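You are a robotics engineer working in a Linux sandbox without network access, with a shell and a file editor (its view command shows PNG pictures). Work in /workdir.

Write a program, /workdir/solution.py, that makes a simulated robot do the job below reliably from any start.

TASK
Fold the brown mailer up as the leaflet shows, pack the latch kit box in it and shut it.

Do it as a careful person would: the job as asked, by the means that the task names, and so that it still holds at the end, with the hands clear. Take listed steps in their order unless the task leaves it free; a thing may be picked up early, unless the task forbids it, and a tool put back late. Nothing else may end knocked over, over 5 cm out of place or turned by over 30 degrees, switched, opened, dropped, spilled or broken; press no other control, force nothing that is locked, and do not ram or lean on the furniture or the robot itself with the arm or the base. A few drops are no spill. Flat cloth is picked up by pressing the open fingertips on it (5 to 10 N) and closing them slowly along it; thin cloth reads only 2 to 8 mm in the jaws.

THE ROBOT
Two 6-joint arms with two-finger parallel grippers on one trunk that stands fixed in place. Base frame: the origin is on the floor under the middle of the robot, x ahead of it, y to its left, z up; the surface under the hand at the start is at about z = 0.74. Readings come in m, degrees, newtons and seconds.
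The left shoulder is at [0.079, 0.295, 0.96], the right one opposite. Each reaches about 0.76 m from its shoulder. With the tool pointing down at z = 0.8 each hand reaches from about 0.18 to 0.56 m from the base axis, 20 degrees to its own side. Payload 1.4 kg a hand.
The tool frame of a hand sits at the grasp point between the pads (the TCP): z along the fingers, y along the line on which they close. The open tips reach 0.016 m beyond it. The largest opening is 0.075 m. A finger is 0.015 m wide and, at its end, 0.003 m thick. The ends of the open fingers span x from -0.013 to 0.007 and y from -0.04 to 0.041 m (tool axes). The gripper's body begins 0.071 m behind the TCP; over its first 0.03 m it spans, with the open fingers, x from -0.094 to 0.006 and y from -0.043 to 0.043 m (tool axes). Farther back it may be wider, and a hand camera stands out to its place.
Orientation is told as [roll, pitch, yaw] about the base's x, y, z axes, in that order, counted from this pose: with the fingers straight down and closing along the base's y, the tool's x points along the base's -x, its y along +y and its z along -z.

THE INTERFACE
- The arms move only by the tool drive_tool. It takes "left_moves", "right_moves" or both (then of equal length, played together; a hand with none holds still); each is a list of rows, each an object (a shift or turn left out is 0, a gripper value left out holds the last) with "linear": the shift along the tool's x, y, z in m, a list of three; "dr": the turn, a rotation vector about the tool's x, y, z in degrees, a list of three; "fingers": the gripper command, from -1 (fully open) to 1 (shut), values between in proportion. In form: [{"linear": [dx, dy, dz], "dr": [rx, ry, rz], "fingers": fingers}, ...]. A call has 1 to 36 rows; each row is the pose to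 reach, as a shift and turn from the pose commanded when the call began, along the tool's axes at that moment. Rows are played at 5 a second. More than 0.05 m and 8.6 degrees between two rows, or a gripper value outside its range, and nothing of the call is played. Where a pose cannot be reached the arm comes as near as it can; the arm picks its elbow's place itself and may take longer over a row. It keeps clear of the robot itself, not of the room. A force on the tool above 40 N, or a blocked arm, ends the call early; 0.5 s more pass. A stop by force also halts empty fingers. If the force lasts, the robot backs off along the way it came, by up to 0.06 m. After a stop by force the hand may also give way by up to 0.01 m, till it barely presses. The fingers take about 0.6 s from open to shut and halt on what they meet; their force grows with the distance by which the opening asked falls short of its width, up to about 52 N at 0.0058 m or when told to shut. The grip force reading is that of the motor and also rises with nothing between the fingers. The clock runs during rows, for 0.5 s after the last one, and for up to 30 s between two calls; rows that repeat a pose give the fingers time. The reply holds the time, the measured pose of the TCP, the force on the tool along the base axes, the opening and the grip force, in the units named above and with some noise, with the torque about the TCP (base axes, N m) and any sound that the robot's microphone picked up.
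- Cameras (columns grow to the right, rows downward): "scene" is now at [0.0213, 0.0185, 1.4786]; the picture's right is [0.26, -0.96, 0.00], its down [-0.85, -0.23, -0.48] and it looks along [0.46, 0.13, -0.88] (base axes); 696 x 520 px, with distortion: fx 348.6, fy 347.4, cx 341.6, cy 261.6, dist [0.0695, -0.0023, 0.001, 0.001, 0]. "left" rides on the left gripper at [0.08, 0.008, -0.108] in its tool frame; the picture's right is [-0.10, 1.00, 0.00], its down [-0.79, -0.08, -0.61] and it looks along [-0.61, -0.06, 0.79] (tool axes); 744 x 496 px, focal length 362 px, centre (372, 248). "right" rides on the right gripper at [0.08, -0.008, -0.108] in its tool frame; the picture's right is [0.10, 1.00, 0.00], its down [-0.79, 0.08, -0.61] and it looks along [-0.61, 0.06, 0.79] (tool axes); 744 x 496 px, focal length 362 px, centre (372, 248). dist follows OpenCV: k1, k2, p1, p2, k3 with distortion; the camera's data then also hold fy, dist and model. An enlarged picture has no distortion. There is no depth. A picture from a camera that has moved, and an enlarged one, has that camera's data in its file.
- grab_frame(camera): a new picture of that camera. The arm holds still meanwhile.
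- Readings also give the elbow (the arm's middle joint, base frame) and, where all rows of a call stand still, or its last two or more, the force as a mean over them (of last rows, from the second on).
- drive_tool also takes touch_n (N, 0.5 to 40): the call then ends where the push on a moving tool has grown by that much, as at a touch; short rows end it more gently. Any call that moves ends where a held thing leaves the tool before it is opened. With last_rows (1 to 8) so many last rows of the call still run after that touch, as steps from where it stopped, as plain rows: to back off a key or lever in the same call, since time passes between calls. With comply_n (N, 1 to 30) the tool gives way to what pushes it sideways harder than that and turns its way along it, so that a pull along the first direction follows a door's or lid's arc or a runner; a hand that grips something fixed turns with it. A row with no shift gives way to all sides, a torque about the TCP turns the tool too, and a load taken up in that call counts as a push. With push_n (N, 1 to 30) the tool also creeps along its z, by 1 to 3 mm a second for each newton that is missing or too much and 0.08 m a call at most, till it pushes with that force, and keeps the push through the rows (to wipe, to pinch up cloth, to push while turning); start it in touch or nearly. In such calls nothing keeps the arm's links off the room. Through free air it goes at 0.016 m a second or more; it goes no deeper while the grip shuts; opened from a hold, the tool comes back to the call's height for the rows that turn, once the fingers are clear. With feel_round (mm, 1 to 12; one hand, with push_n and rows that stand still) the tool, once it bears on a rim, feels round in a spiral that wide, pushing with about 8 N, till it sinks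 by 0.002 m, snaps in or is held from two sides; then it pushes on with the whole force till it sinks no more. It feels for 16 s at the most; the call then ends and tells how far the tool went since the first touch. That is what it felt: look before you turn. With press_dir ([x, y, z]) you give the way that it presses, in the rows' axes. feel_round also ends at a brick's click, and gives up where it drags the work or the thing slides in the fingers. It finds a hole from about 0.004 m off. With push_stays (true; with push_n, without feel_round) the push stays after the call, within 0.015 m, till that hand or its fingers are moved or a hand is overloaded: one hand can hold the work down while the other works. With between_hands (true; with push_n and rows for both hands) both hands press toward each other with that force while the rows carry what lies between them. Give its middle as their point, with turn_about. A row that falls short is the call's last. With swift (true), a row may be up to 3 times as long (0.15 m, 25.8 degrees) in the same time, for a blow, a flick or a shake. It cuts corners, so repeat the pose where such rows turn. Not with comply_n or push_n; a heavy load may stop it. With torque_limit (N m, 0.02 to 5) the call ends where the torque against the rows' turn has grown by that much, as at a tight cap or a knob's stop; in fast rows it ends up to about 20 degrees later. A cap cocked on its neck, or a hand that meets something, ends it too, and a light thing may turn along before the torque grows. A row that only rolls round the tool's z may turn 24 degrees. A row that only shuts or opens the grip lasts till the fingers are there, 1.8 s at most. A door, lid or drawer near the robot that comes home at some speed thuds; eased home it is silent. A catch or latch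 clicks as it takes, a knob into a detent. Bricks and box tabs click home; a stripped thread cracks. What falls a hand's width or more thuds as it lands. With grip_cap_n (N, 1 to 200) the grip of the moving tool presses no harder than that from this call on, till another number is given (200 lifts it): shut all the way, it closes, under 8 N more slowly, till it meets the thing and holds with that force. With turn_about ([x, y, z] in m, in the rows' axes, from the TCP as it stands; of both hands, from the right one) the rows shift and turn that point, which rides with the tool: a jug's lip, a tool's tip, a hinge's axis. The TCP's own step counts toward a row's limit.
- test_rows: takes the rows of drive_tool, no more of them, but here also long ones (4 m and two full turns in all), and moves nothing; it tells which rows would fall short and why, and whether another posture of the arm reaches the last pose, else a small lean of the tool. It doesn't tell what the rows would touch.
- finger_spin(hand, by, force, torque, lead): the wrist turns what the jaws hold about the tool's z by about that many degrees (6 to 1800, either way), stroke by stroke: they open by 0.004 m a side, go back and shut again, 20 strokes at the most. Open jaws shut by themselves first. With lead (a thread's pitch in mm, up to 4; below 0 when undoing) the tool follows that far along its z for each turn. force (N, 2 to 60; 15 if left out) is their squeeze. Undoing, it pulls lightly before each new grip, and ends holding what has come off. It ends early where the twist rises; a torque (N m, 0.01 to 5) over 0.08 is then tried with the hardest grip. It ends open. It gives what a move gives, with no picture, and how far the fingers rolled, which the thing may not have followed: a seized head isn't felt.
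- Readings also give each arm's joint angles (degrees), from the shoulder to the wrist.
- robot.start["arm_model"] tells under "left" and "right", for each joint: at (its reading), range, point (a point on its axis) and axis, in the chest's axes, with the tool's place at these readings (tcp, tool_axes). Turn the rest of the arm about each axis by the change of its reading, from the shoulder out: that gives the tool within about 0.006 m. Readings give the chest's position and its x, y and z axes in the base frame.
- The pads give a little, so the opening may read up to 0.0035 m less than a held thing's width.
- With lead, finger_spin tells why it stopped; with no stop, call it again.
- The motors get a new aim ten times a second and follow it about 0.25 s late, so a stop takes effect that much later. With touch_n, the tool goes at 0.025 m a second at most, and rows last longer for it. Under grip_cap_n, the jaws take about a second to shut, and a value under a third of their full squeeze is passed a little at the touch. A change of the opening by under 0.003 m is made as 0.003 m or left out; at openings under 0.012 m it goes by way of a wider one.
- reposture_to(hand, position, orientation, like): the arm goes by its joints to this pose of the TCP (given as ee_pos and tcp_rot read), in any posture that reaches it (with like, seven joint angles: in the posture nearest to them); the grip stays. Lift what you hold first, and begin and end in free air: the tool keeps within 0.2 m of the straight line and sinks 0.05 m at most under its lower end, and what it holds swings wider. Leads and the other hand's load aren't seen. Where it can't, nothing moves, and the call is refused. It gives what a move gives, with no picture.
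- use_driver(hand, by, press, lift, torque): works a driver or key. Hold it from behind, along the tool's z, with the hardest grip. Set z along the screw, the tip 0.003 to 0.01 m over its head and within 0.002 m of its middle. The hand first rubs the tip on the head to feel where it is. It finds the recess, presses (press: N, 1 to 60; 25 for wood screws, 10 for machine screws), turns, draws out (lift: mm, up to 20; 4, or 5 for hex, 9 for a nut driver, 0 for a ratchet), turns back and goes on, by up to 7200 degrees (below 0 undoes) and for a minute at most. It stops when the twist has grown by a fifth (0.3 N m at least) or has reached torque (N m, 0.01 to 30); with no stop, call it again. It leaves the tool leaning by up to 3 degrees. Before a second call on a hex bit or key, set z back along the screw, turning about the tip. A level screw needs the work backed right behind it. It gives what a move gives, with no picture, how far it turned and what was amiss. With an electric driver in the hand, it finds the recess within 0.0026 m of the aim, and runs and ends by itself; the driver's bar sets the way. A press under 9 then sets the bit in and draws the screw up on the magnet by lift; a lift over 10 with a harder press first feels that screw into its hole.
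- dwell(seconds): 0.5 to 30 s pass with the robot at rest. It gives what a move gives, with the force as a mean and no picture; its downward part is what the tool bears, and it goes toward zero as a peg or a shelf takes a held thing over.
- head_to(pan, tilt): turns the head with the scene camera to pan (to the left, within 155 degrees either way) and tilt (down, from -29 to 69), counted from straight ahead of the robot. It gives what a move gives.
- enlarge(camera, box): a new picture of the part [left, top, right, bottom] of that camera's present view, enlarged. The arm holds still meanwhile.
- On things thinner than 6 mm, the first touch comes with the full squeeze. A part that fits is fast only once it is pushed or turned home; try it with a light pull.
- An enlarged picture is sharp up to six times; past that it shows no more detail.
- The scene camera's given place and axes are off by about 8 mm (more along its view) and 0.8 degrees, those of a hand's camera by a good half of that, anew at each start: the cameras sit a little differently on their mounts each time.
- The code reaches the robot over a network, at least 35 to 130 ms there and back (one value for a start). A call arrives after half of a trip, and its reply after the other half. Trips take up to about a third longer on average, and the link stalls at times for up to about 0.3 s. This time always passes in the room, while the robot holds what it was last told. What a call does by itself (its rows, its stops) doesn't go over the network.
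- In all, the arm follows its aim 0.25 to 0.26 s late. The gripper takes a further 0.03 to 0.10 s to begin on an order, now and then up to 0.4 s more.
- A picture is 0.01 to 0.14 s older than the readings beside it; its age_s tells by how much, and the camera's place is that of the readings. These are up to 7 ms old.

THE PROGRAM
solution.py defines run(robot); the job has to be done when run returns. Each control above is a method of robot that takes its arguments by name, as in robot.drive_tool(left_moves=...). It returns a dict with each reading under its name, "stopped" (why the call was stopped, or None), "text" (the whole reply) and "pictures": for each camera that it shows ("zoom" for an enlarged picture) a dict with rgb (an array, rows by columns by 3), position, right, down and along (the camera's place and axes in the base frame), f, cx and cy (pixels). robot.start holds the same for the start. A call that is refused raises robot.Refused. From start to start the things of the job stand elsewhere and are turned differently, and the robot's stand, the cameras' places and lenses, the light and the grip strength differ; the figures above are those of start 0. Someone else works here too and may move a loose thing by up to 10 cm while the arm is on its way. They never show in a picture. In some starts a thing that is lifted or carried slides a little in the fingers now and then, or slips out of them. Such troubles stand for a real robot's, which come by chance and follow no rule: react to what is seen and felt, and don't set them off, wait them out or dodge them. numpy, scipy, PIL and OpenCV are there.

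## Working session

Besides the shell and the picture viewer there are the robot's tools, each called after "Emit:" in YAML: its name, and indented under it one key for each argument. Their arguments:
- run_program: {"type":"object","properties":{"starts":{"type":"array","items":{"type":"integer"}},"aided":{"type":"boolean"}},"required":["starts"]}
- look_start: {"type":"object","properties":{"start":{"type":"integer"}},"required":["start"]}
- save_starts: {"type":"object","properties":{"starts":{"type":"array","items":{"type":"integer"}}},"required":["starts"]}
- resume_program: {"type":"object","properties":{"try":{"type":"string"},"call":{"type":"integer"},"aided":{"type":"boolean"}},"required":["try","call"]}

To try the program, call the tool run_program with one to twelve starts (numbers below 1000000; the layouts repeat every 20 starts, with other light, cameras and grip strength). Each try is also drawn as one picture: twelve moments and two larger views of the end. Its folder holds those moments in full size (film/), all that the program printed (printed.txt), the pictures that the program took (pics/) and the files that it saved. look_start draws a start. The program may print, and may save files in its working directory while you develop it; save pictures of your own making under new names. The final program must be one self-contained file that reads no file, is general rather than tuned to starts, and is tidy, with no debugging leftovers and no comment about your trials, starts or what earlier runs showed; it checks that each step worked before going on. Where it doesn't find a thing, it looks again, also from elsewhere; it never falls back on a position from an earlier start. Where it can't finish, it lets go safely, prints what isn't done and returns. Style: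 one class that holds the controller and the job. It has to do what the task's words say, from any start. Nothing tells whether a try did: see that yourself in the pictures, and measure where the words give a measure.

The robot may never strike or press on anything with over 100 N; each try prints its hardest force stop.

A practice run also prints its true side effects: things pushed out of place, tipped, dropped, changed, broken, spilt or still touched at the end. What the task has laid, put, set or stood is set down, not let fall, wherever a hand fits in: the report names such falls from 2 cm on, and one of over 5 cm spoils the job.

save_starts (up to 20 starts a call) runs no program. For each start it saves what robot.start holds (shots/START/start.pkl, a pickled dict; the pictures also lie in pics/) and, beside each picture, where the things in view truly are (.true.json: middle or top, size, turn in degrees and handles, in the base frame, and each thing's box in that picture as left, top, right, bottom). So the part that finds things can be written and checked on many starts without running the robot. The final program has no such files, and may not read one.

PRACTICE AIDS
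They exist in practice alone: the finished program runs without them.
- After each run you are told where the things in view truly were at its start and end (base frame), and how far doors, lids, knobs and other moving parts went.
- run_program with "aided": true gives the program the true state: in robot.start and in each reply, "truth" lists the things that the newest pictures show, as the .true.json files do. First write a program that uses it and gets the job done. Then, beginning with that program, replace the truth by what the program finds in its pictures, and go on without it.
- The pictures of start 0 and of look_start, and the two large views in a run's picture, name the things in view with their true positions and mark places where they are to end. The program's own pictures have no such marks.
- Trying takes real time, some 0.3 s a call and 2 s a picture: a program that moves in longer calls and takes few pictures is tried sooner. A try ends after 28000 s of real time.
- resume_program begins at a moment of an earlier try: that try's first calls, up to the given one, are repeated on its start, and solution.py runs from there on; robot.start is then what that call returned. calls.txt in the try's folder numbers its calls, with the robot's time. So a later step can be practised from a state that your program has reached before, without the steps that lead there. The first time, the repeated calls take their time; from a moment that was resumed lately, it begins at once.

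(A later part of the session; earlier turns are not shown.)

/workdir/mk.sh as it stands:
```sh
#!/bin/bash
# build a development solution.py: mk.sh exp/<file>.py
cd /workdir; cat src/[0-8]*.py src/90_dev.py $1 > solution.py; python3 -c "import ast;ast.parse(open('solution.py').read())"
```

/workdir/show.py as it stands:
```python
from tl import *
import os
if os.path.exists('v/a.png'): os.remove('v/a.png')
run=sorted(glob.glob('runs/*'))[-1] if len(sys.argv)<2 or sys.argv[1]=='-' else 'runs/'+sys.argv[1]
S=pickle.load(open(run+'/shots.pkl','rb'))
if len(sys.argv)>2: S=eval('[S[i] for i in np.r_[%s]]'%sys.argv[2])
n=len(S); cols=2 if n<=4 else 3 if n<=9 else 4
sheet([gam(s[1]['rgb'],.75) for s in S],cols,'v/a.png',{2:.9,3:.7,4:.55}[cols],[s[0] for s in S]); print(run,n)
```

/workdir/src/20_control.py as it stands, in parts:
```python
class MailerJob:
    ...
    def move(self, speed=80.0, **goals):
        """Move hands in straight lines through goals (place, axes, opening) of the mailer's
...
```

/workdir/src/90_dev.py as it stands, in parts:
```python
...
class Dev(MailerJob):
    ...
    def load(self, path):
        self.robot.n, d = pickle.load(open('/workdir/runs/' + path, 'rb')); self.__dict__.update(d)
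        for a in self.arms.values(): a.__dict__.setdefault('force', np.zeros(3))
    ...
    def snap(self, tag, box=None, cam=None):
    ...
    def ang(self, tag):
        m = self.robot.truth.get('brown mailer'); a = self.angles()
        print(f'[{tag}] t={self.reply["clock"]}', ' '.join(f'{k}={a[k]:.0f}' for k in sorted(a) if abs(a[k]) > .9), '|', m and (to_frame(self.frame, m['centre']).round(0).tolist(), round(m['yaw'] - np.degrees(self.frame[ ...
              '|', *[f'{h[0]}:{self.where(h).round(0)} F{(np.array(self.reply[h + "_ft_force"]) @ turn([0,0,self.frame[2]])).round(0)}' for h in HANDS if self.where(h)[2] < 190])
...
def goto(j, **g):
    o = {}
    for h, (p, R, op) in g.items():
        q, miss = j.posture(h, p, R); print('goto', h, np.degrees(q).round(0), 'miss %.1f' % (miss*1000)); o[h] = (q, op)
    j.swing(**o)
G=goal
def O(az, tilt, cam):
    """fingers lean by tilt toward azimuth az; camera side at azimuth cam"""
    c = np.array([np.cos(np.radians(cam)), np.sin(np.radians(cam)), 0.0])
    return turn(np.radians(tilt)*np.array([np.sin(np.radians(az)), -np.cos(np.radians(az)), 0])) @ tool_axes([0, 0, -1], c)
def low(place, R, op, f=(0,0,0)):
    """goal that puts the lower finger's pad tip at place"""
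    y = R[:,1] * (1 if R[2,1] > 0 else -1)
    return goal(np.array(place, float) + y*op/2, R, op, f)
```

```bash
cd /workdir && cat exp/p2.py && cat runs/012_start12/printed.txt && cat tl.py && cat exp/cal.py && ls start0/pics
```

```text
def experiment(j):
    j.load('007_start12/cp_cal.pkl'); data=[]
    P=np.array([-290,-20,0.]); arm=j.arms['left']
    goto(j,left=(P+[0,0,100],A(90,10,180),0))
    def probe(tag,R,f=(0,0,-2.5),op=0):
        j.move(speed=150,left=[G(P+[0,0,45],R,op)])
        j.move(speed=30,left=[G(P+[0,0,10],R,op)]); p0=j.where('left')
        j.move(speed=15,left=[G(P+[0,0,0],R,op),G(P,R,op,f),G(P,R,op,f)])
        q=j.joints('left'); p,Rr,Jm=true_pose(arm,q,0.); r=j.reply
        qc=solve_joints(arm,*arm.command,q,as_read=True)[0]; tcp,_,pts,ax=chain(arm,q)
        tau=cross(ax,tcp-pts)@r['left_mean force' if 'left_mean force' in r else 'left_ft_force']+ax@r['left_torque']
        data.append((qc-q,tau))
        print(tag,'n',np.array2string(-Rr[2],precision=2),'free',p0-P,'at',j.where('left')-P,'F',r['left_ft_force'])
        j.move(speed=100,left=[G(P+[0,0,45],R,op)])
    for t in (50,30,15,5,0,-5,-10,-15,-25): probe(f'pitch{t}',A(90,t,180))
    for t in (10,20,30,40,50): probe(f'roll{t}',A(0,t,-90))
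    for f in ((0,0,-10),(3,0,-8),(-3,0,-8),(0,3,-8),(0,-3,-8)): probe(f'f{f}',A(90,20,180),f)
    d=np.array([x[0] for x in data]); t=np.array([x[1] for x in data])
    for i in range(6): print(i,np.polyfit(d[:,i],-t[:,i],1),np.corrcoef(d[:,i],t[:,i])[0,1].round(2))
goto right [ 39.  24. 105.  23.  83.   4.] miss 0.0
goto left [ -7.  42.  81.  65.  59. -17.] miss 0.0
[down] t=70.7  | ([-9.0, -4.0, 1.0], 1, 0) | l:[-237.    0.  100.] F[ 0. -2.  0.] r:[53. -4.  1.] F[ 1. -0. 14.]
[closed15 push] t=74.7  | ([-9.0, -4.0, 1.0], 1, 0) | l:[-225.   -1.    1.] F[-3.  0.  2.] r:[54. -4.  1.] F[-0. -1. 14.]
[closed15 lift] t=76.0 oL=2 | ([-9.0, -4.0, 1.0], 1, 0) | l:[-225.   -2.    7.] F[-3. -1. -1.] r:[54. -4.  1.] F[ 0. -0. 14.]
[closed15 lift] t=77.6 iL=1 tL=1 | ([-9.0, -4.0, 1.0], 1, 0) | l:[-210.   -4.   22.] F[ 0.  0. -0.] r:[54. -4.  1.] F[-0.  1. 14.]
[closed15 off] t=78.6 iL=1 tL=1 | ([-9.0, -4.0, 1.0], 1, 0) | l:[-244.   -1.   29.] F[ 0. -0.  0.] r:[54. -4.  1.] F[ 1. -0. 14.]
[closed5 push] t=81.9 iL=1 tL=1 | ([-9.0, -4.0, 1.0], 1, 0) | l:[-225.   -1.    1.] F[-3.  0.  1.] r:[54. -4.  1.] F[ 1. -1. 15.]
[closed5 lift] t=83.1 iL=1 oL=3 tL=2 | ([-9.0, -4.0, 1.0], 1, 0) | l:[-224.   -2.    8.] F[-4. -1. -0.] r:[54. -4.  1.] F[ 2. -1. 14.]
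[closed5 lift] t=84.8 iL=4 oL=6 tL=4 | ([-9.0, -4.0, 1.0], 1, 0) | l:[-223.   -2.   20.] F[-2. -1. -1.] r:[54. -4.  1.] F[ 0.  0. 16.]
[closed5 off] t=85.8  | ([-9.0, -4.0, 1.0], 1, 0) | l:[-246.   -0.   29.] F[ 1.  1. -1.] r:[54. -4.  1.] F[ 1.  0. 14.]
[open15 push] t=89.0  | ([-9.0, -4.0, 1.0], 1, 0) | l:[-209.   -2.    5.] F[-4. -1.  2.] r:[54. -4.  1.] F[-0.  0. 14.]
[open15 lift] t=90.3 oL=2 | ([-9.0, -4.0, 1.0], 1, 0) | l:[-209.   -3.   12.] F[-4. -0. -1.] r:[54. -4.  1.] F[ 1. -0. 13.]
[open15 lift] t=91.9 iL=3 oL=6 tL=3 | ([-9.0, -4.0, 1.0], 1, 0) | l:[-207.   -3.   24.] F[-3. -1. -0.] r:[54. -4.  1.] F[ 1.  0. 15.]
[open15 off] t=92.9  | ([-9.0, -4.0, 1.0], 1, 0) | l:[-229.   -1.   33.] F[ 1.  0. -0.] r:[54. -4.  1.] F[ 2.  1. 14.]
[open30 push] t=96.4  | ([-9.0, -4.0, 1.0], 1, 0) | l:[-211.   -2.   10.] F[-4. -0.  2.] r:[54. -4.  1.] F[ 1. -0. 14.]
[open30 lift] t=97.6 oL=2 | ([-8.0, -4.0, 1.0], 1, 0) | l:[-210.   -1.   15.] F[-2.  0. -1.] r:[54. -4.  1.] F[ 1. -0. 14.]
[open30 lift] t=99.3 iL=3 oL=5 tL=4 | ([-8.0, -4.0, 1.0], 1, 0) | l:[-209.   -2.   28.] F[-2. -0. -0.] r:[54. -4.  1.] F[ 0. -0. 14.]
[open30 off] t=100.4  | ([-8.0, -4.0, 1.0], 1, 0) | l:[-232.    2.   39.] F[0. 0. 1.] r:[54. -4.  1.] F[ 0. -0. 14.]
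[open45 push] t=103.9  | ([-8.0, -4.0, 1.0], 1, 0) | l:[-213.   -1.   13.] F[-3.  1.  2.] r:[54. -4.  1.] F[ 1. -1. 15.]
[open45 lift] t=105.1 oL=2 | ([-8.0, -4.0, 1.0], 1, 0) | l:[-213.   -1.   18.] F[-3.  1. -1.] r:[54. -4.  1.] F[ 1.  0. 14.]
[open45 lift] t=106.7 iL=1 tL=1 | ([-8.0, -4.0, 1.0], 1, 0) | l:[-200.   -7.   36.] F[-0.  1. -0.] r:[54. -4.  1.] F[ 1. -0. 14.]
[open45 off] t=107.8 iL=1 tL=1 | ([-8.0, -4.0, 1.0], 1, 0) | l:[-234.    1.   42.] F[ 1. -2.  0.] r:[54. -4.  1.] F[ 0.  1. 14.]
[open55 push] t=111.0 iL=1 oL=1 tL=1 | ([-8.0, -4.0, 1.0], 1, 0) | l:[-211.   -2.   15.] F[ 0. -0.  1.] r:[54. -4.  1.] F[ 1. -0. 15.]
[open55 lift] t=112.2 iL=2 oL=5 tL=2 | ([-8.0, -4.0, 1.0], 1, 0) | l:[-206.   -5.   24.] F[-3.  3. -1.] r:[54. -4.  1.] F[ 0. -0. 15.]
[open55 lift] t=113.9 iL=4 oL=8 tL=4 | ([-8.0, -4.0, 1.0], 1, 0) | l:[-204.   -5.   36.] F[-2.  0. -1.] r:[54. -4.  1.] F[ 1. -2. 15.]
[open55 off] t=114.9  | ([-8.0, -4.0, 1.0], 1, 0) | l:[-236.    2.   46.] F[ 1. -2.  0.] r:[54. -4.  1.] F[ 2. -1. 15.]
import numpy as np, pickle, cv2, glob, json, sys
from PIL import Image
def sheet(ims,cols,path,scale=1.0,labels=None):
    out=[]
    for i,im in enumerate(ims):
        im=np.ascontiguousarray(im)
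        if scale!=1: im=cv2.resize(im,None,fx=scale,fy=scale,interpolation=cv2.INTER_AREA)
        else: im=im.copy()
        if labels: 
            cv2.putText(im,str(labels[i]),(4,16),0,0.5,(0,0,0),3); cv2.putText(im,str(labels[i]),(4,16),0,0.5,(255,255,0),1)
        out.append(im)
    h=max(i.shape[0] for i in out); w=max(i.shape[1] for i in out)
    rows=(len(out)+cols-1)//cols
    S=np.zeros((rows*h,cols*w,3),np.uint8)
    for i,im in enumerate(out): S[i//cols*h:i//cols*h+im.shape[0],i%cols*w:i%cols*w+im.shape[1]]=im
    Image.fromarray(S).save(path)
def gam(im,g=0.6): return (255*(im/255.)**g).astype(np.uint8)
def experiment(j):
    j.park(*HANDS, opening=75)
    t=time.process_time(); j.find_blank(); print(j.frame*[1000,1000,57.3], j.scene_error*1000, time.process_time()-t)
    for h in HANDS:
        t=time.process_time(); print(j.calibrate(h), j.arms[h].error*1000, time.process_time()-t); j.park(h)
    j.save('cal')
    j.snap('flat')
000_left.json
000_left.png
000_right.json
000_right.png
000_scene.json
000_scene.png
```

View /workdir/start0/pics/000_scene.png

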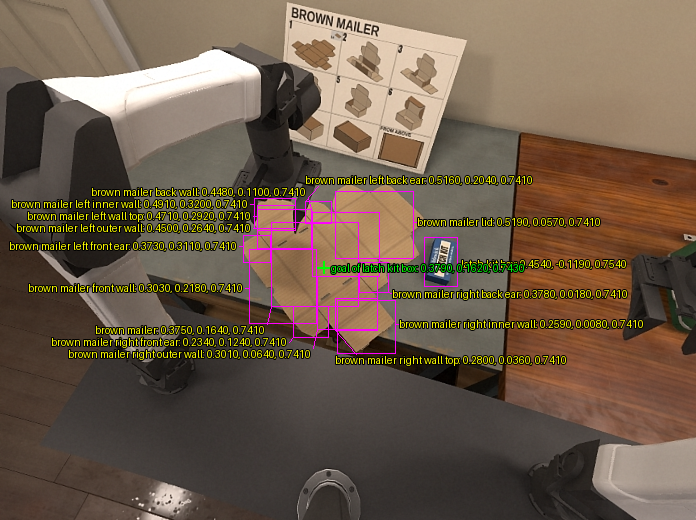

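```bash
cd /workdir && python3 - <<'E'
import json,glob
f=glob.glob('shots/12/pics/*scene*.true.json')+glob.glob('shots/12/*.true.json')
print(f)
d=json.load(open(f[0]))
for t in (d if isinstance(d,list) else d.get('things',d))[:5]: print(t)
E
ls runs/012_start12; ls runs/012_start12/film | head -20; cat runs/012_start12/calls.txt | tail -5; ls exp old
```

```text
['shots/12/pics/000_scene.true.json']
{'name': 'brown mailer', 'centre': [0.387, 0.031, 0.741], 'size': [0.186, 0.118, 0.003], 'yaw': -98.0, 'tilt': 0, 'foot_top_z': [0.74, 0.743], 'box': [237, 250, 304, 300]}
{'name': 'latch kit box', 'centre': [0.384, -0.291, 0.754], 'size': [0.104, 0.05, 0.028], 'yaw': -95.0, 'tilt': 0, 'foot_top_z': [0.74, 0.768], 'box': [346, 222, 382, 248]}
{'name': 'brown mailer inside', 'top': [0.391, 0.03, 0.743], 'size': [0.142, 0.091], 'yaw': -98.0}
{'name': 'brown mailer left front ear', 'centre': [0.316, 0.159, 0.741], 'handles': [[0.323, 0.179, 0.741]], 'moves': 'turns', 'axis': [0.99, -0.15, 0.0], 'pivot': [0.31, 0.133, 0.741], 'now': -0.0, 'shut_open': [90.0, 0.0], 'box': [222, 300, 245, 322]}
{'name': 'brown mailer front wall', 'centre': [0.298, 0.044, 0.741], 'moves': 'turns', 'axis': [0.15, 0.99, 0.0], 'pivot': [0.329, 0.039, 0.741], 'now': 0.0, 'shut_open': [90.0, 0.0], 'box': [241, 283, 308, 321]}
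calls.txt
film
film.png
pics
printed.txt
shots.pkl
solution.py
00_59s.png
01_67s.png
02_73s.png
03_79s.png
04_85s.png
05_90s.png
06_90s.png
07_96s.png
08_102s.png
09_108s.png
10_114s.png
11_115s.png
77 109.2 s drive_tool
78 111.0 s drive_tool
79 112.2 s drive_tool
80 113.9 s drive_tool
81 114.9 s drive_tool
exp:
cal.py
p1.py
p2.py

old:
a1.py
a2.py
a3.py
a4.py
cal.pkl
e_cal.py
e_trk.py
geo0.py
kin.py
prior.pkl
rect0.py
vis.py
```

```bash
cd /workdir && awk '/^def experiment/,0' runs/012_start12/solution.py; cat runs/007_start12/calls.txt | tail -3; ls pics | head; ls v
```

```text
def experiment(j):
    j.load('007_start12/cp_cal.pkl')
    H=O(150,25,-45); L=O(0,30,-90); f=(0,0,-12)
    goto(j,right=((50,0,100),H,0),left=((-235,0,100),L,0))
    j.move(right=[G((50,0,10),H)])
    j.move(speed=30,right=[G((50,0,3.5),H),G((50,0,3.5),H,0,f)]); j.snap('down')
    for name,L,op,F in (('closed15',O(0,15,-90),0,3),('closed5',O(0,5,-90),0,3),('open15',O(0,15,-90),30,3),('open30',O(0,30,-90),30,3),('open45',O(0,45,-90),30,3),('open55',O(0,55,-90),30,3)):
        j.move(left=[low((-240,0,30),L,op),low((-232,0,8),L,op)])
        j.move(speed=20,left=[low((-232,0,1),L,op,(0,0,-1)),low((-224,0,1),L,op,(0,0,-1)),low((-224,0,1),L,op,(F,0,-1))]); j.ang(name+' push')
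        j.move(speed=15,left=[low((-223,0,8),L,op,(F,0,1))]); j.ang(name+' lift')
        j.move(speed=15,left=[low((-222,0,20),L,op,(F,0,1))]); j.ang(name+' lift')
        j.move(left=[low((-245,0,30),L,op)]); j.ang(name+' off')
46 58.7 s grab_frame
47 62.5 s drive_tool
48 62.6 s enlarge
a.png
all0.png
all1.png
all2.png
all3.png
leaf.png
```

```bash
cd /workdir && cat > exp/s1.py <<'E'
def experiment(j):
    j.load('007_start12/cp_cal.pkl')
    H=O(150,25,-45); L=O(90,5,180); f=(0,0,-10); U=-45
    goto(j,right=((60,42,100),H,0),left=((U,-135,100),L,0))
    j.move(right=[G((60,42,10),H)])
    j.move(speed=30,right=[G((60,42,3.5),H),G((60,42,3.5),H,0,f)])
    j.move(left=[G((U,-132,8),L)])
    j.move(speed=20,left=[G((U,-132,1),L,0,(0,0,-1)),G((U,-124.5,1),L,0,(0,0,-1)),G((U,-124.5,1),L,0,(0,3,-1))]); j.snap('push')
    def pt(a):
        t=np.radians(a)
        if a<=85: return (U,-59-62.8*np.cos(t)-3,min(62.8*np.sin(t),42))
        return (U,-59-45*np.cos(t)-4.5*np.sin(t),1.4+45*np.sin(t)-4.5*np.cos(t))
    j.move(speed=20,left=[G(pt(a),L,0,(0,3,1)) for a in (7,14)]+[G(pt(22),L,0,(0,2,1)),G(pt(30),L,0,(0,1,0))]); j.snap('30')
    last=30
    for a in (50,70,90,110,130,150):
        j.move(speed=40,left=[G(pt(b),L) for b in range(last,a+1,10)]); j.snap(f'to{a}')
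        last=max(30,a-70)
        j.move(speed=40,left=[G(pt(b),L) for b in range(a-10,last-1,-10)]); j.snap(f'back{a}')
    j.move(left=[G((U,-150,60),L)]); j.snap('off')
    for k in range(3):
        j.reply=j.robot.dwell(seconds=20); j.ang('dwell')
E
./mk.sh exp/s1.py
```

```text
(no output)
```

Emit:
resume_program:
  try: "007_start12"
  call: 47
  aided: true

```text
start 12: the program ran to its end; ended at 172 s after 37 calls; force stops 0; side effects: spares mailer is still touched; picture: runs/013_start12/film.png
truly, at the start (base frame, m): brown mailer middle [0.387, 0.031, 0.741], turned -98.0 degrees; latch kit box middle [0.384, -0.291, 0.754], turned -95.0 degrees; brown mailer inside top [0.391, 0.03, 0.743], turned -98.0 degrees; brown mailer left front ear middle [0.316, 0.159, 0.741], turned to -0.0 degrees (shut 90.0, open 0.0); brown mailer front wall middle [0.298, 0.044, 0.741], turned to 0.0 degrees (shut 90.0, open 0.0); brown mailer left outer wall middle [0.405, 0.154, 0.741], turned to -0.0 degrees (shut 90.0, open 0.0); brown mailer left wall top middle [0.411, 0.189, 0.741], turned to 0.0 degrees (shut 90.0, open 0.0); brown mailer left inner wall middle [0.416, 0.223, 0.741], turned to 0.0 degrees (shut 90.0, open 0.0); brown mailer left back ear middle [0.492, 0.132, 0.741], turned to 0.0 degrees (shut 90.0, open 0.0); brown mailer back wall middle [0.477, 0.017, 0.741], turned to -0.0 degrees (shut 90.0, open 0.0); brown mailer right front ear middle [0.282, -0.071, 0.741], turned to -0.0 degrees (shut 90.0, open 0.0); brown mailer right outer wall middle [0.369, -0.093, 0.741], turned to -0.0 degrees (shut 90.0, open 0.0); brown mailer right wall top middle [0.363, -0.127, 0.741], turned to 0.0 degrees (shut 90.0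, open 0.0); brown mailer right back ear middle [0.458, -0.097, 0.741], turned to 0.0 degrees (shut 90.0, open 0.0); brown mailer left lid wing middle [0.581, 0.108, 0.741], turned to 0.0 degrees (shut 90.0, open 0.0); brown mailer lid middle [0.564, 0.004, 0.741], turned to -0.0 degrees (shut 90.0, open 0.0)
truly, at the end (base frame, m): brown mailer middle [0.388, 0.031, 0.741], turned -99.0 degrees; latch kit box middle [0.384, -0.291, 0.754], turned -95.0 degrees; brown mailer inside top [0.391, 0.03, 0.743], turned -99.0 degrees; brown mailer right back ear middle [0.458, -0.098, 0.742], turned to 0.0 degrees (shut 90.0, open 0.0); brown mailer right outer wall middle [0.368, -0.093, 0.742], turned to 0.0 degrees (shut 90.0, open 0.0); brown mailer back wall middle [0.477, 0.017, 0.741], turned to 0.0 degrees (shut 90.0, open 0.0); brown mailer right wall top middle [0.363, -0.127, 0.742], turned to -0.0 degrees (shut 90.0, open 0.0); brown mailer right inner wall middle [0.358, -0.161, 0.742], turned to -0.0 degrees (shut 90.0, open 0.0); brown mailer right front ear middle [0.282, -0.07, 0.742], turned to -0.0 degrees (shut 90.0, open 0.0); brown mailer front wall middle [0.298, 0.045, 0.742], turned to 1.2 degrees (shut 90.0, open 0.0); brown mailer right lid wing middle [0.549, -0.101, 0.741], turned to 0.0 degrees (shut 90.0, open 0.0); brown mailer lid middle [0.565, 0.004, 0.742], turned to -0.0 degrees (shut 90.0, open 0.0); brown mailer left front ear middle [0.317, 0.159, 0.742], turned to -0.0 degrees (shut 90.0, open 0.0); brown mailer left back ear middle [0.493, 0.132, 0.742], turned to -0.0 degrees (shut 90.0, open 0.0); brown mailer left outer wall middle [0.407, 0.154, 0.742], turned to -0.0 degrees (shut 90.0, open 0.0); brown mailer left lid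 wing middle [0.582, 0.108, 0.742], turned to -0.0 degrees (shut 90.0, open 0.0)
truly, parts that move: brown mailer left front ear turns from 90 (shut) to 0 (open) degrees: -0 at the start, -0 to -0 on the way, -0 at the end; brown mailer front wall turns from 90 (shut) to 0 (open) degrees: 0 at the start, 0 to 1.3 on the way, 1.2 at the end; brown mailer left outer wall turns from 90 (shut) to 0 (open) degrees: -0 at the start, -0 to -0 on the way, -0 at the end; brown mailer left wall top turns from 90 (shut) to 0 (open) degrees: 0 at the start, 0 to 0 on the way, -0 at the end; brown mailer left inner wall turns from 90 (shut) to 0 (open) degrees: 0 at the start, 0 to 0 on the way, -0 at the end; brown mailer left back ear turns from 90 (shut) to 0 (open) degrees: 0 at the start, 0 to 0 on the way, -0 at the end; brown mailer back wall turns from 90 (shut) to 0 (open) degrees: -0 at the start, -0 to -0 on the way, 0 at the end; brown mailer right front ear turns from 90 (shut) to 0 (open) degrees: -0 at the start, -0 to -0 on the way, -0 at the end
.  1.] F[-0. -1. 13.]
[to50] t=78.5 F=1 | ([-9.0, -3.0, 1.0], 0, 0) | l:[ -45. -103.   43.] F[-2. -1.  1.] r:[62. 39.  1.] F[ 0.  0. 12.]
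[back50] t=79.9 F=1 | ([-9.0, -3.0, 1.0], 0, 0) | l:[ -47. -118.   31.] F[-0.  0.  1.] r:[62. 39.  1.] F[ 1.  0. 12.]
[to70] t=82.3 F=1 | ([-9.0, -3.0, 1.0], 0, 0) | l:[-45. -84.  42.] F[-1. -1. -0.] r:[62. 39.  1.] F[ 0.  1. 11.]
[back70] t=84.5 F=1 | ([-9.0, -3.0, 1.0], 0, 0) | l:[ -46. -117.   31.] F[0. 0. 0.] r:[62. 39.  1.] F[ 2.  0. 13.]
   call 64 left hand out of reach, approached as far as the arm can : row 11 (row 11: the arm would meet the other arm; short by 0.005 m and 0.0 degrees)
[to90] t=87.4 F=1 | ([-9.0, -3.0, 1.0], 0, 0) | l:[-44. -73.  42.] F[-0. -2. -0.] r:[62. 39.  1.] F[-0. -1. 12.]
[back90] t=90.4 F=1 | ([-9.0, -3.0, 1.0], 0, 0) | l:[ -47. -127.   25.] F[-1. -1.  0.] r:[62. 39.  1.] F[ 1.  0. 12.]
   call 68 left hand out of reach, approached as far as the arm can : row 13 (row 13: the arm would meet the other arm; short by 0.008 m and 0.0 degrees)
[to110] t=93.8 F=1 | ([-9.0, -3.0, 1.0], 0, 0) | l:[-45. -73.  42.] F[-1. -2.  0.] r:[62. 39.  1.] F[ 1. -1. 12.]
[back110] t=96.7 F=1 | ([-9.0, -3.0, 1.0], 0, 0) | l:[ -46. -136.   37.] F[ 1.  1. -0.] r:[62. 39.  1.] F[ 1. -1. 13.]
   call 72 left hand out of reach, approached as far as the arm can : row 13 (row 13: the arm would meet the other arm; short by 0.008 m and 0.0 degrees)
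[to130] t=100.1 F=1 | ([-9.0, -3.0, 1.0], 0, 0) | l:[-45. -73.  42.] F[-1. -2.  0.] r:[62. 39.  1.] F[ 2. -0. 13.]
[back130] t=102.9 F=1 | ([-9.0, -3.0, 1.0], 0, 0) | l:[ -47. -135.   45.] F[ 0.  0. -0.] r:[62. 39.  1.] F[ 1. -0. 12.]
   call 76 left hand out of reach, approached as far as the arm can : row 12 (row 12: the arm would meet the other arm; short by 0.01 m and 1.0 degrees)
[to150] t=106.1 F=1 | ([-9.0, -3.0, 1.0], 0, 0) | l:[-47. -76.  42.] F[-0. -1. -0.] r:[62. 39.  1.] F[ 1.  0. 12.]
[back150] t=108.5 F=1 | ([-9.0, -3.0, 1.0], 0, 0) | l:[ -48. -127.   57.] F[ 1.  2. -1.] r:[62. 39.  1.] F[ 2.  1. 12.]
[off] t=110.2 F=1 | ([-9.0, -3.0, 1.0], 0, 0) | l:[ -48. -203.   76.] F[ 1.  0. -1.] r:[62. 39.  1.] F[ 1.  0. 13.]
[dwell] t=131.0 F=1 | ([-9.0, -3.0, 1.0], 0, 0) | l:[ -49. -203.   76.] F[ 1.  1. -0.] r:[62. 39.  1.] F[ 0.  1. 12.]
[dwell] t=151.6 F=1 | ([-9.0, -3.0, 1.0], 0, 0) | l:[ -49. -203.   77.] F[1. 0. 0.] r:[62. 39.  1.] F[ 0.  0. 12.]
[dwell] t=172.3 F=1 | ([-9.0, -3.0, 1.0], 0, 0) | l:[ -49. -204.   77.] F[-0.  1. -0.] r:[62. 39.  1.] F[ 0. -0. 12.]
```

```bash
cd /workdir && head -8 runs/013_start12/printed.txt; python3 show.py - 0:4
```

```text
goto right [34. 28. 98. 26. 81. -1.] miss 0.0
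goto left [ 54.  13. 120.  44.  91. -44.] miss 0.0
[push] t=74.2  | ([-9.0, -4.0, 1.0], 0, 0) | l:[ -44. -121.    1.] F[-1. -3.  1.] r:[62. 39.  1.] F[ 0. -0. 12.]
[30] t=77.0 F=1 | ([-9.0, -3.0, 1.0], 0, 0) | l:[ -43. -109.   33.] F[ 0.  0. -0.] r:[62. 39.  1.] F[-0. -1. 13.]
[to50] t=78.5 F=1 | ([-9.0, -3.0, 1.0], 0, 0) | l:[ -45. -103.   43.] F[-2. -1.  1.] r:[62. 39.  1.] F[ 0.  0. 12.]
[back50] t=79.9 F=1 | ([-9.0, -3.0, 1.0], 0, 0) | l:[ -47. -118.   31.] F[-0.  0.  1.] r:[62. 39.  1.] F[ 1.  0. 12.]
[to70] t=82.3 F=1 | ([-9.0, -3.0, 1.0], 0, 0) | l:[-45. -84.  42.] F[-1. -1. -0.] r:[62. 39.  1.] F[ 0.  1. 11.]
[back70] t=84.5 F=1 | ([-9.0, -3.0, 1.0], 0, 0) | l:[ -46. -117.   31.] F[0. 0. 0.] r:[62. 39.  1.] F[ 2.  0. 13.]
runs/013_start12 4
```

View /workdir/v/a.png

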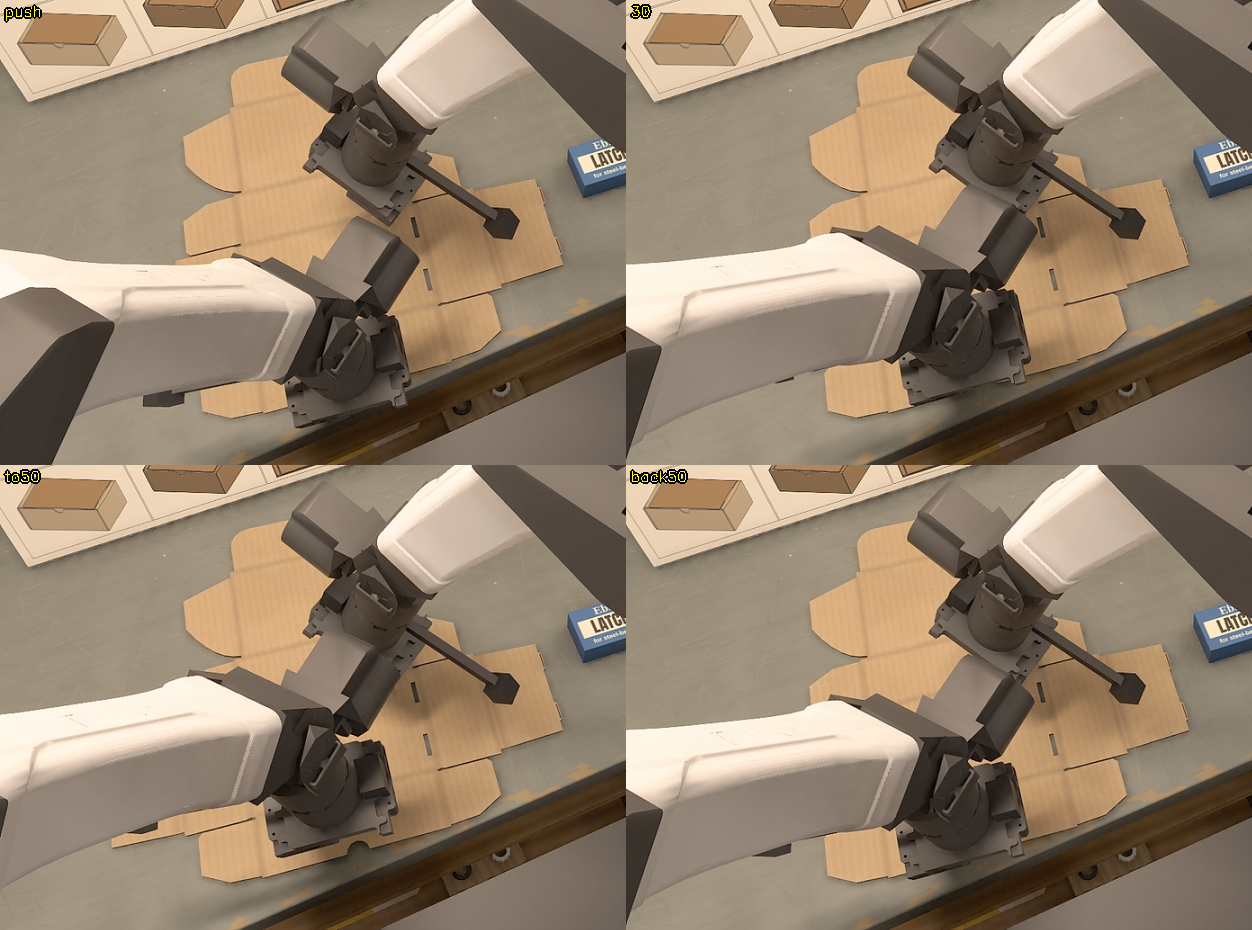

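```bash
cd /workdir && cat > exp/s2.py <<'E'
def experiment(j):
    j.load('007_start12/cp_cal.pkl')
    H=O(190,40,0); L=O(90,5,180); f=(0,0,-14); U=-60
    goto(j,right=((60,20,100),H,0),left=((U,-135,100),L,0))
    j.move(right=[G((60,20,10),H)])
    j.move(speed=30,right=[G((60,20,3.5),H),G((60,20,3.5),H,0,f)])
    def pt(a,d):
        t=np.radians(a)
        return (U,-59-62.8*np.cos(t)-d,62.8*np.sin(t)+.5)
    for name,L,op,F in (('c5',O(90,5,180),0,3),('c5',O(90,5,180),0,7),('c12',O(90,12,180),0,7),('o10',O(90,10,180),30,3),('o10',O(90,10,180),30,7),('o25',O(90,25,180),30,3),('o25',O(90,25,180),30,7)):
        name+=f'F{F}'; d=0 if op else 3
        j.move(left=[low((U,-140,30),L,op),low((U,-135,8),L,op)])
        j.move(speed=20,left=[low((U,-135,0),L,op,(0,0,-2))]); j.ang(name+' down')
        j.move(speed=20,left=[low(pt(0,d),L,op,(0,0,-2)),low(pt(0,d),L,op,(0,F,-2))]); j.ang(name+' push')
        j.move(speed=20,left=[low(pt(6,d),L,op,(0,F,1))]); j.ang(name+' lift')
        j.move(speed=20,left=[low(pt(14,d),L,op,(0,F*.8,1))]); j.ang(name+' lift')
        j.move(left=[low((U,-145,30),L,op)]); j.ang(name+' off')
E
./mk.sh exp/s2.py
```

```text
(no output)
```

Emit:
resume_program:
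  try: "007_start12"
  call: 47
  aided: true

```text
start 12: the program ran to its end; ended at 126 s after 45 calls; force stops 0; side effects: spares mailer is still touched; picture: runs/014_start12/film.png
truly, at the start (base frame, m): brown mailer middle [0.387, 0.031, 0.741], turned -98.0 degrees; latch kit box middle [0.384, -0.291, 0.754], turned -95.0 degrees; brown mailer inside top [0.391, 0.03, 0.743], turned -98.0 degrees; brown mailer left front ear middle [0.316, 0.159, 0.741], turned to -0.0 degrees (shut 90.0, open 0.0); brown mailer front wall middle [0.298, 0.044, 0.741], turned to 0.0 degrees (shut 90.0, open 0.0); brown mailer left outer wall middle [0.405, 0.154, 0.741], turned to -0.0 degrees (shut 90.0, open 0.0); brown mailer left wall top middle [0.411, 0.189, 0.741], turned to 0.0 degrees (shut 90.0, open 0.0); brown mailer left inner wall middle [0.416, 0.223, 0.741], turned to 0.0 degrees (shut 90.0, open 0.0); brown mailer left back ear middle [0.492, 0.132, 0.741], turned to 0.0 degrees (shut 90.0, open 0.0); brown mailer back wall middle [0.477, 0.017, 0.741], turned to -0.0 degrees (shut 90.0, open 0.0); brown mailer right front ear middle [0.282, -0.071, 0.741], turned to -0.0 degrees (shut 90.0, open 0.0); brown mailer right outer wall middle [0.369, -0.093, 0.741], turned to -0.0 degrees (shut 90.0, open 0.0); brown mailer right wall top middle [0.363, -0.127, 0.741], turned to 0.0 degrees (shut 90.0, open 0.0); brown mailer right back ear middle [0.458, -0.097, 0.741], turned to 0.0 degrees (shut 90.0, open 0.0); brown mailer left lid wing middle [0.581, 0.108, 0.741], turned to 0.0 degrees (shut 90.0, open 0.0); brown mailer lid middle [0.564, 0.004, 0.741], turned to -0.0 degrees (shut 90.0, open 0.0)
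truly, at the end (base frame, m): brown mailer middle [0.391, 0.031, 0.741], turned -101.0 degrees; latch kit box middle [0.384, -0.291, 0.754], turned -95.0 degrees; brown mailer inside top [0.395, 0.03, 0.743], turned -101.0 degrees; brown mailer right outer wall middle [0.368, -0.092, 0.742], turned to 0.0 degrees (shut 90.0, open 0.0); brown mailer right back ear middle [0.457, -0.1, 0.742], turned to 0.0 degrees (shut 90.0, open 0.0); brown mailer front wall middle [0.302, 0.047, 0.742], turned to 0.0 degrees (shut 90.0, open 0.0); brown mailer right wall top middle [0.362, -0.126, 0.742], turned to -0.0 degrees (shut 90.0, open 0.0); brown mailer left front ear middle [0.324, 0.161, 0.742], turned to -0.0 degrees (shut 90.0, open 0.0); brown mailer back wall middle [0.48, 0.014, 0.741], turned to 0.0 degrees (shut 90.0, open 0.0); brown mailer right front ear middle [0.282, -0.067, 0.741], turned to 0.0 degrees (shut 90.0, open 0.0); brown mailer right inner wall middle [0.355, -0.16, 0.742], turned to -0.0 degrees (shut 90.0, open 0.0); brown mailer right lid wing middle [0.549, -0.106, 0.741], turned to 0.0 degrees (shut 90.0, open 0.0); brown mailer left outer wall middle [0.414, 0.154, 0.742], turned to 0.1 degrees (shut 90.0, open 0.0); brown mailer lid middle [0.567, -0.002, 0.742], turned to -0.0 degrees (shut 90.0, open 0.0); brown mailer left wall top middle [0.42, 0.188, 0.742], turned to -0.0 degrees (shut 90.0, open 0.0); brown mailer left back ear middle [0.5, 0.129, 0.742], turned to 0.0 degrees (shut 90.0, open 0.0)
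truly, parts that move: brown mailer left front ear turns from 90 (shut) to 0 (open) degrees: -0 at the start, -0 to -0 on the way, -0 at the end; brown mailer front wall turns from 90 (shut) to 0 (open) degrees: 0 at the start, 0 to 1.2 on the way, 0 at the end; brown mailer left outer wall turns from 90 (shut) to 0 (open) degrees: -0 at the start, -0 to 0.1 on the way, 0.1 at the end; brown mailer left wall top turns from 90 (shut) to 0 (open) degrees: 0 at the start, 0 to 0 on the way, -0 at the end; brown mailer left inner wall turns from 90 (shut) to 0 (open) degrees: 0 at the start, 0 to 0 on the way, -0 at the end; brown mailer left back ear turns from 90 (shut) to 0 (open) degrees: 0 at the start, 0 to 0 on the way, 0 at the end; brown mailer back wall turns from 90 (shut) to 0 (open) degrees: -0 at the start, -0 to -0 on the way, 0 at the end; brown mailer right front ear turns from 90 (shut) to 0 (open) degrees: -0 at the start, -0 to -0 on the way, 0 at the end
0.0, -0.0, 1.0], -1, 0) | l:[ -64. -143.   31.] F[ 2.  1. -1.] r:[64. 18. -1.] F[ 0.  1. 15.]
[o10F3 down] t=97.0  | ([-10.0, -0.0, 1.0], -1, 0) | l:[ -62. -125.    3.] F[-0. -1.  9.] r:[64. 18. -1.] F[-1.  1. 14.]
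[o10F3 push] t=98.9  | ([-10.0, -0.0, 1.0], -1, 0) | l:[ -57. -104.    5.] F[-1. -0.  1.] r:[64. 18. -1.] F[ 0. -0. 16.]
[o10F3 lift] t=99.9  | ([-10.0, -0.0, 1.0], -1, 0) | l:[-53. -91.  16.] F[-1. -0. -1.] r:[64. 18. -1.] F[ 1.  0. 15.]
[o10F3 lift] t=101.1  | ([-10.0, -0.0, 1.0], -1, 0) | l:[-51. -88.  24.] F[ 0. -1. -1.] r:[64. 18. -1.] F[ 0.  0. 15.]
[o10F3 off] t=102.2  | ([-10.0, -0.0, 1.0], -1, 0) | l:[ -64. -130.   33.] F[-1.  0.  0.] r:[64. 18. -1.] F[ 1.  2. 15.]
[o10F7 down] t=104.4  | ([-10.0, -0.0, 1.0], -1, 0) | l:[ -63. -124.    3.] F[ 1. -1.  8.] r:[64. 18. -1.] F[-1.  0. 13.]
[o10F7 push] t=106.7  | ([-10.0, -0.0, 1.0], -1, 0) | l:[-43. -70.  13.] F[-1. -0.  0.] r:[64. 18. -1.] F[ 1. -0. 15.]
[o10F7 lift] t=107.7  | ([-10.0, -0.0, 1.0], -1, 0) | l:[-39. -61.  27.] F[ 0. -1. -1.] r:[64. 18. -1.] F[ 0.  1. 16.]
[o10F7 lift] t=108.9  | ([-10.0, -0.0, 1.0], -1, 0) | l:[-44. -66.  33.] F[ 1. -0. -1.] r:[64. 18. -1.] F[ 2.  1. 16.]
[o10F7 off] t=110.1  | ([-10.0, -0.0, 1.0], -1, 0) | l:[ -65. -130.   33.] F[ 1.  2. -1.] r:[64. 18. -1.] F[ 0. -0. 16.]
[o25F3 down] t=112.8  | ([-10.0, -0.0, 1.0], -1, 0) | l:[ -63. -127.    7.] F[-0. -3. 10.] r:[64. 18. -1.] F[ 1.  0. 13.]
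[o25F3 push] t=114.7  | ([-10.0, -0.0, 1.0], -1, 0) | l:[ -64. -124.    7.] F[  1. -11.  14.] r:[64. 18. -1.] F[-1.  0. 14.]
[o25F3 lift] t=115.8  | ([-10.0, -0.0, 1.0], -1, 0) | l:[-52. -94.  22.] F[ 1.  2. -1.] r:[64. 18. -1.] F[-0.  1. 16.]
[o25F3 lift] t=117.0  | ([-10.0, -0.0, 1.0], -1, 0) | l:[-51. -93.  30.] F[-1. -1. -0.] r:[64. 18. -1.] F[ 0.  1. 15.]
[o25F3 off] t=118.2  | ([-10.0, -0.0, 1.0], -1, 0) | l:[ -63. -133.   36.] F[-1. -0. -0.] r:[64. 18. -1.] F[ 1.  1. 15.]
[o25F7 down] t=120.5  | ([-10.0, -0.0, 1.0], -1, 0) | l:[ -63. -126.    7.] F[-0. -3.  9.] r:[64. 18. -1.] F[-0.  1. 13.]
[o25F7 push] t=122.7  | ([-10.0, -0.0, 1.0], -2, 0) | l:[-44. -81.  20.] F[-0.  0. -0.] r:[64. 18. -1.] F[ 1.  0. 16.]
[o25F7 lift] t=123.8  | ([-10.0, -0.0, 1.0], -2, 0) | l:[-41. -72.  35.] F[-1. -0. -1.] r:[64. 18. -1.] F[ 1.  0. 16.]
[o25F7 lift] t=125.0  | ([-10.0, -0.0, 1.0], -2, 0) | l:[-43. -75.  41.] F[ 0. -0. -1.] r:[64. 18. -1.] F[ 1.  0. 16.]
[o25F7 off] t=126.2  | ([-10.0, -0.0, 1.0], -2, 0) | l:[ -63. -130.   38.] F[ 1.  1. -0.] r:[64. 18. -1.] F[ 0.  1. 16.]
```

```bash
cd /workdir && cut -c1-130 $(ls -d runs/* | tail -1)/printed.txt | head -24
```

```text
goto right [ 29.  26. 105.  24.  54. -46.] miss 0.0
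goto left [ 52.  11. 122.  43.  91. -46.] miss 0.0
[c5F3 down] t=73.9  | ([-9.0, -4.0, 1.0], 1, 0) | l:[ -62. -138.    0.] F[ 1. -1.  6.] r:[65. 18. -0.] F[-1.  0. 14.]
[c5F3 push] t=75.5  | ([-9.0, -4.0, 1.0], 0, 0) | l:[ -59. -122.    1.] F[-2. -4.  1.] r:[65. 18. -0.] F[ 0.  1. 15.]
[c5F3 lift] t=76.5 F=1 | ([-9.0, -4.0, 1.0], 0, 0) | l:[ -53. -109.   13.] F[-0.  1. -2.] r:[65. 18. -0.] F[ 1.  0. 16.]
[c5F3 lift] t=77.8 F=1 | ([-9.0, -4.0, 1.0], 0, 0) | l:[ -53. -107.   20.] F[-0. -1. -1.] r:[65. 18. -0.] F[-0.  1. 16.]
[c5F3 off] t=78.8 F=1 | ([-9.0, -4.0, 1.0], 0, 0) | l:[ -63. -144.   29.] F[ 0.  1. -0.] r:[65. 18. -0.] F[ 2.  1. 16.]
[c5F7 down] t=81.0 F=1 | ([-9.0, -4.0, 1.0], 0, 0) | l:[ -63. -137.    0.] F[ 1. -1.  7.] r:[65. 18. -0.] F[ 0.  0. 14.]
[c5F7 push] t=83.1  | ([-10.0, -2.0, 1.0], -1, 0) | l:[ -61. -118.    1.] F[-1. -4. -0.] r:[65. 18. -0.] F[-1.  1. 12.]
[c5F7 lift] t=84.1 F=1 | ([-10.0, -0.0, 1.0], -1, 0) | l:[-44. -85.  21.] F[-1. -1. -1.] r:[64. 18. -0.] F[ 0.  0. 16.]
[c5F7 lift] t=85.4 F=1 | ([-10.0, -0.0, 1.0], -1, 0) | l:[-45. -83.  28.] F[ 0.  0. -1.] r:[64. 18. -1.] F[ 0.  1. 16.]
[c5F7 off] t=86.6 F=1 | ([-10.0, -0.0, 1.0], -1, 0) | l:[ -64. -145.   30.] F[ 0.  1. -0.] r:[64. 18. -1.] F[ 3.  2. 16.]
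[c12F7 down] t=89.0 F=1 | ([-10.0, -0.0, 1.0], -1, 0) | l:[ -62. -139.    1.] F[ 0. -2.  9.] r:[64. 18. -1.] F[-0.  1. 14.]
[c12F7 push] t=91.1  | ([-10.0, -0.0, 1.0], -1, 0) | l:[-42. -89.  12.] F[1. 0. 0.] r:[64. 18. -1.] F[ 1.  1. 16.]
[c12F7 lift] t=92.1  | ([-10.0, -0.0, 1.0], -1, 0) | l:[-40. -80.  25.] F[-0. -0. -1.] r:[64. 18. -1.] F[-0.  1. 16.]
[c12F7 lift] t=93.3  | ([-10.0, -0.0, 1.0], -1, 0) | l:[-44. -86.  31.] F[ 0.  0. -0.] r:[64. 18. -1.] F[ 1.  1. 15.]
[c12F7 off] t=94.6  | ([-10.0, -0.0, 1.0], -1, 0) | l:[ -64. -143.   31.] F[ 2.  1. -1.] r:[64. 18. -1.] F[ 0.  1. 15.]
[o10F3 down] t=97.0  | ([-10.0, -0.0, 1.0], -1, 0) | l:[ -62. -125.    3.] F[-0. -1.  9.] r:[64. 18. -1.] F[-1.  1. 14.]
[o10F3 push] t=98.9  | ([-10.0, -0.0, 1.0], -1, 0) | l:[ -57. -104.    5.] F[-1. -0.  1.] r:[64. 18. -1.] F[ 0. -0. 16.]
[o10F3 lift] t=99.9  | ([-10.0, -0.0, 1.0], -1, 0) | l:[-53. -91.  16.] F[-1. -0. -1.] r:[64. 18. -1.] F[ 1.  0. 15.]
[o10F3 lift] t=101.1  | ([-10.0, -0.0, 1.0], -1, 0) | l:[-51. -88.  24.] F[ 0. -1. -1.] r:[64. 18. -1.] F[ 0.  0. 15.]
[o10F3 off] t=102.2  | ([-10.0, -0.0, 1.0], -1, 0) | l:[ -64. -130.   33.] F[-1.  0.  0.] r:[64. 18. -1.] F[ 1.  2. 15.]
[o10F7 down] t=104.4  | ([-10.0, -0.0, 1.0], -1, 0) | l:[ -63. -124.    3.] F[ 1. -1.  8.] r:[64. 18. -1.] F[-1.  0. 13.]
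[o10F7 push] t=106.7  | ([-10.0, -0.0, 1.0], -1, 0) | l:[-43. -70.  13.] F[-1. -0.  0.] r:[64. 18. -1.] F[ 1. -0. 15.]
```

```bash
cd /workdir && cat > exp/s3.py <<'E'
def experiment(j):
    j.load('007_start12/cp_cal.pkl')
    H=O(190,40,0); L=O(0,55,-90); f=(0,0,-10); V=-88
    goto(j,right=((50,0,100),H,0),left=((-165,V,100),L,0))
    j.move(right=[G((50,0,10),H)])
    j.move(speed=30,right=[G((50,0,3.5),H),G((50,0,3.5),H,0,f)])
    for name,L,op,F,D in (('o50',O(0,50,-90),40,1,1),('o56',O(0,56,-90),40,1,1),('o56',O(0,56,-90),40,3,3),('o62',O(0,62,-90),60,1,1),('o62',O(0,62,-90),60,3,3)):
        name+=f'F{F}'
        j.move(left=[low((-160,V,30),L,op),low((-155,V,8),L,op)])
        j.move(speed=20,left=[low((-155,V,2),L,op,(0,0,-D))]); j.ang(name+' down')
        j.move(speed=20,left=[low((-144,V,2),L,op,(F,0,-D))]); j.ang(name+' push')
        j.move(speed=20,left=[low((-136,V,2),L,op,(F,0,-D))]); j.ang(name+' in')
        j.move(speed=20,left=[low((-136,V,10),L,op)]); j.ang(name+' lift')
        j.move(left=[low((-165,V,12),L,op)]); j.ang(name+' off')
E
sed -i "s/print(f'\[{tag}\] t={self.reply\[\"clock\"\]}'/print(f'[{tag}]'/" src/90_dev.py; ./mk.sh exp/s3.py
```

```text
(no output)
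```

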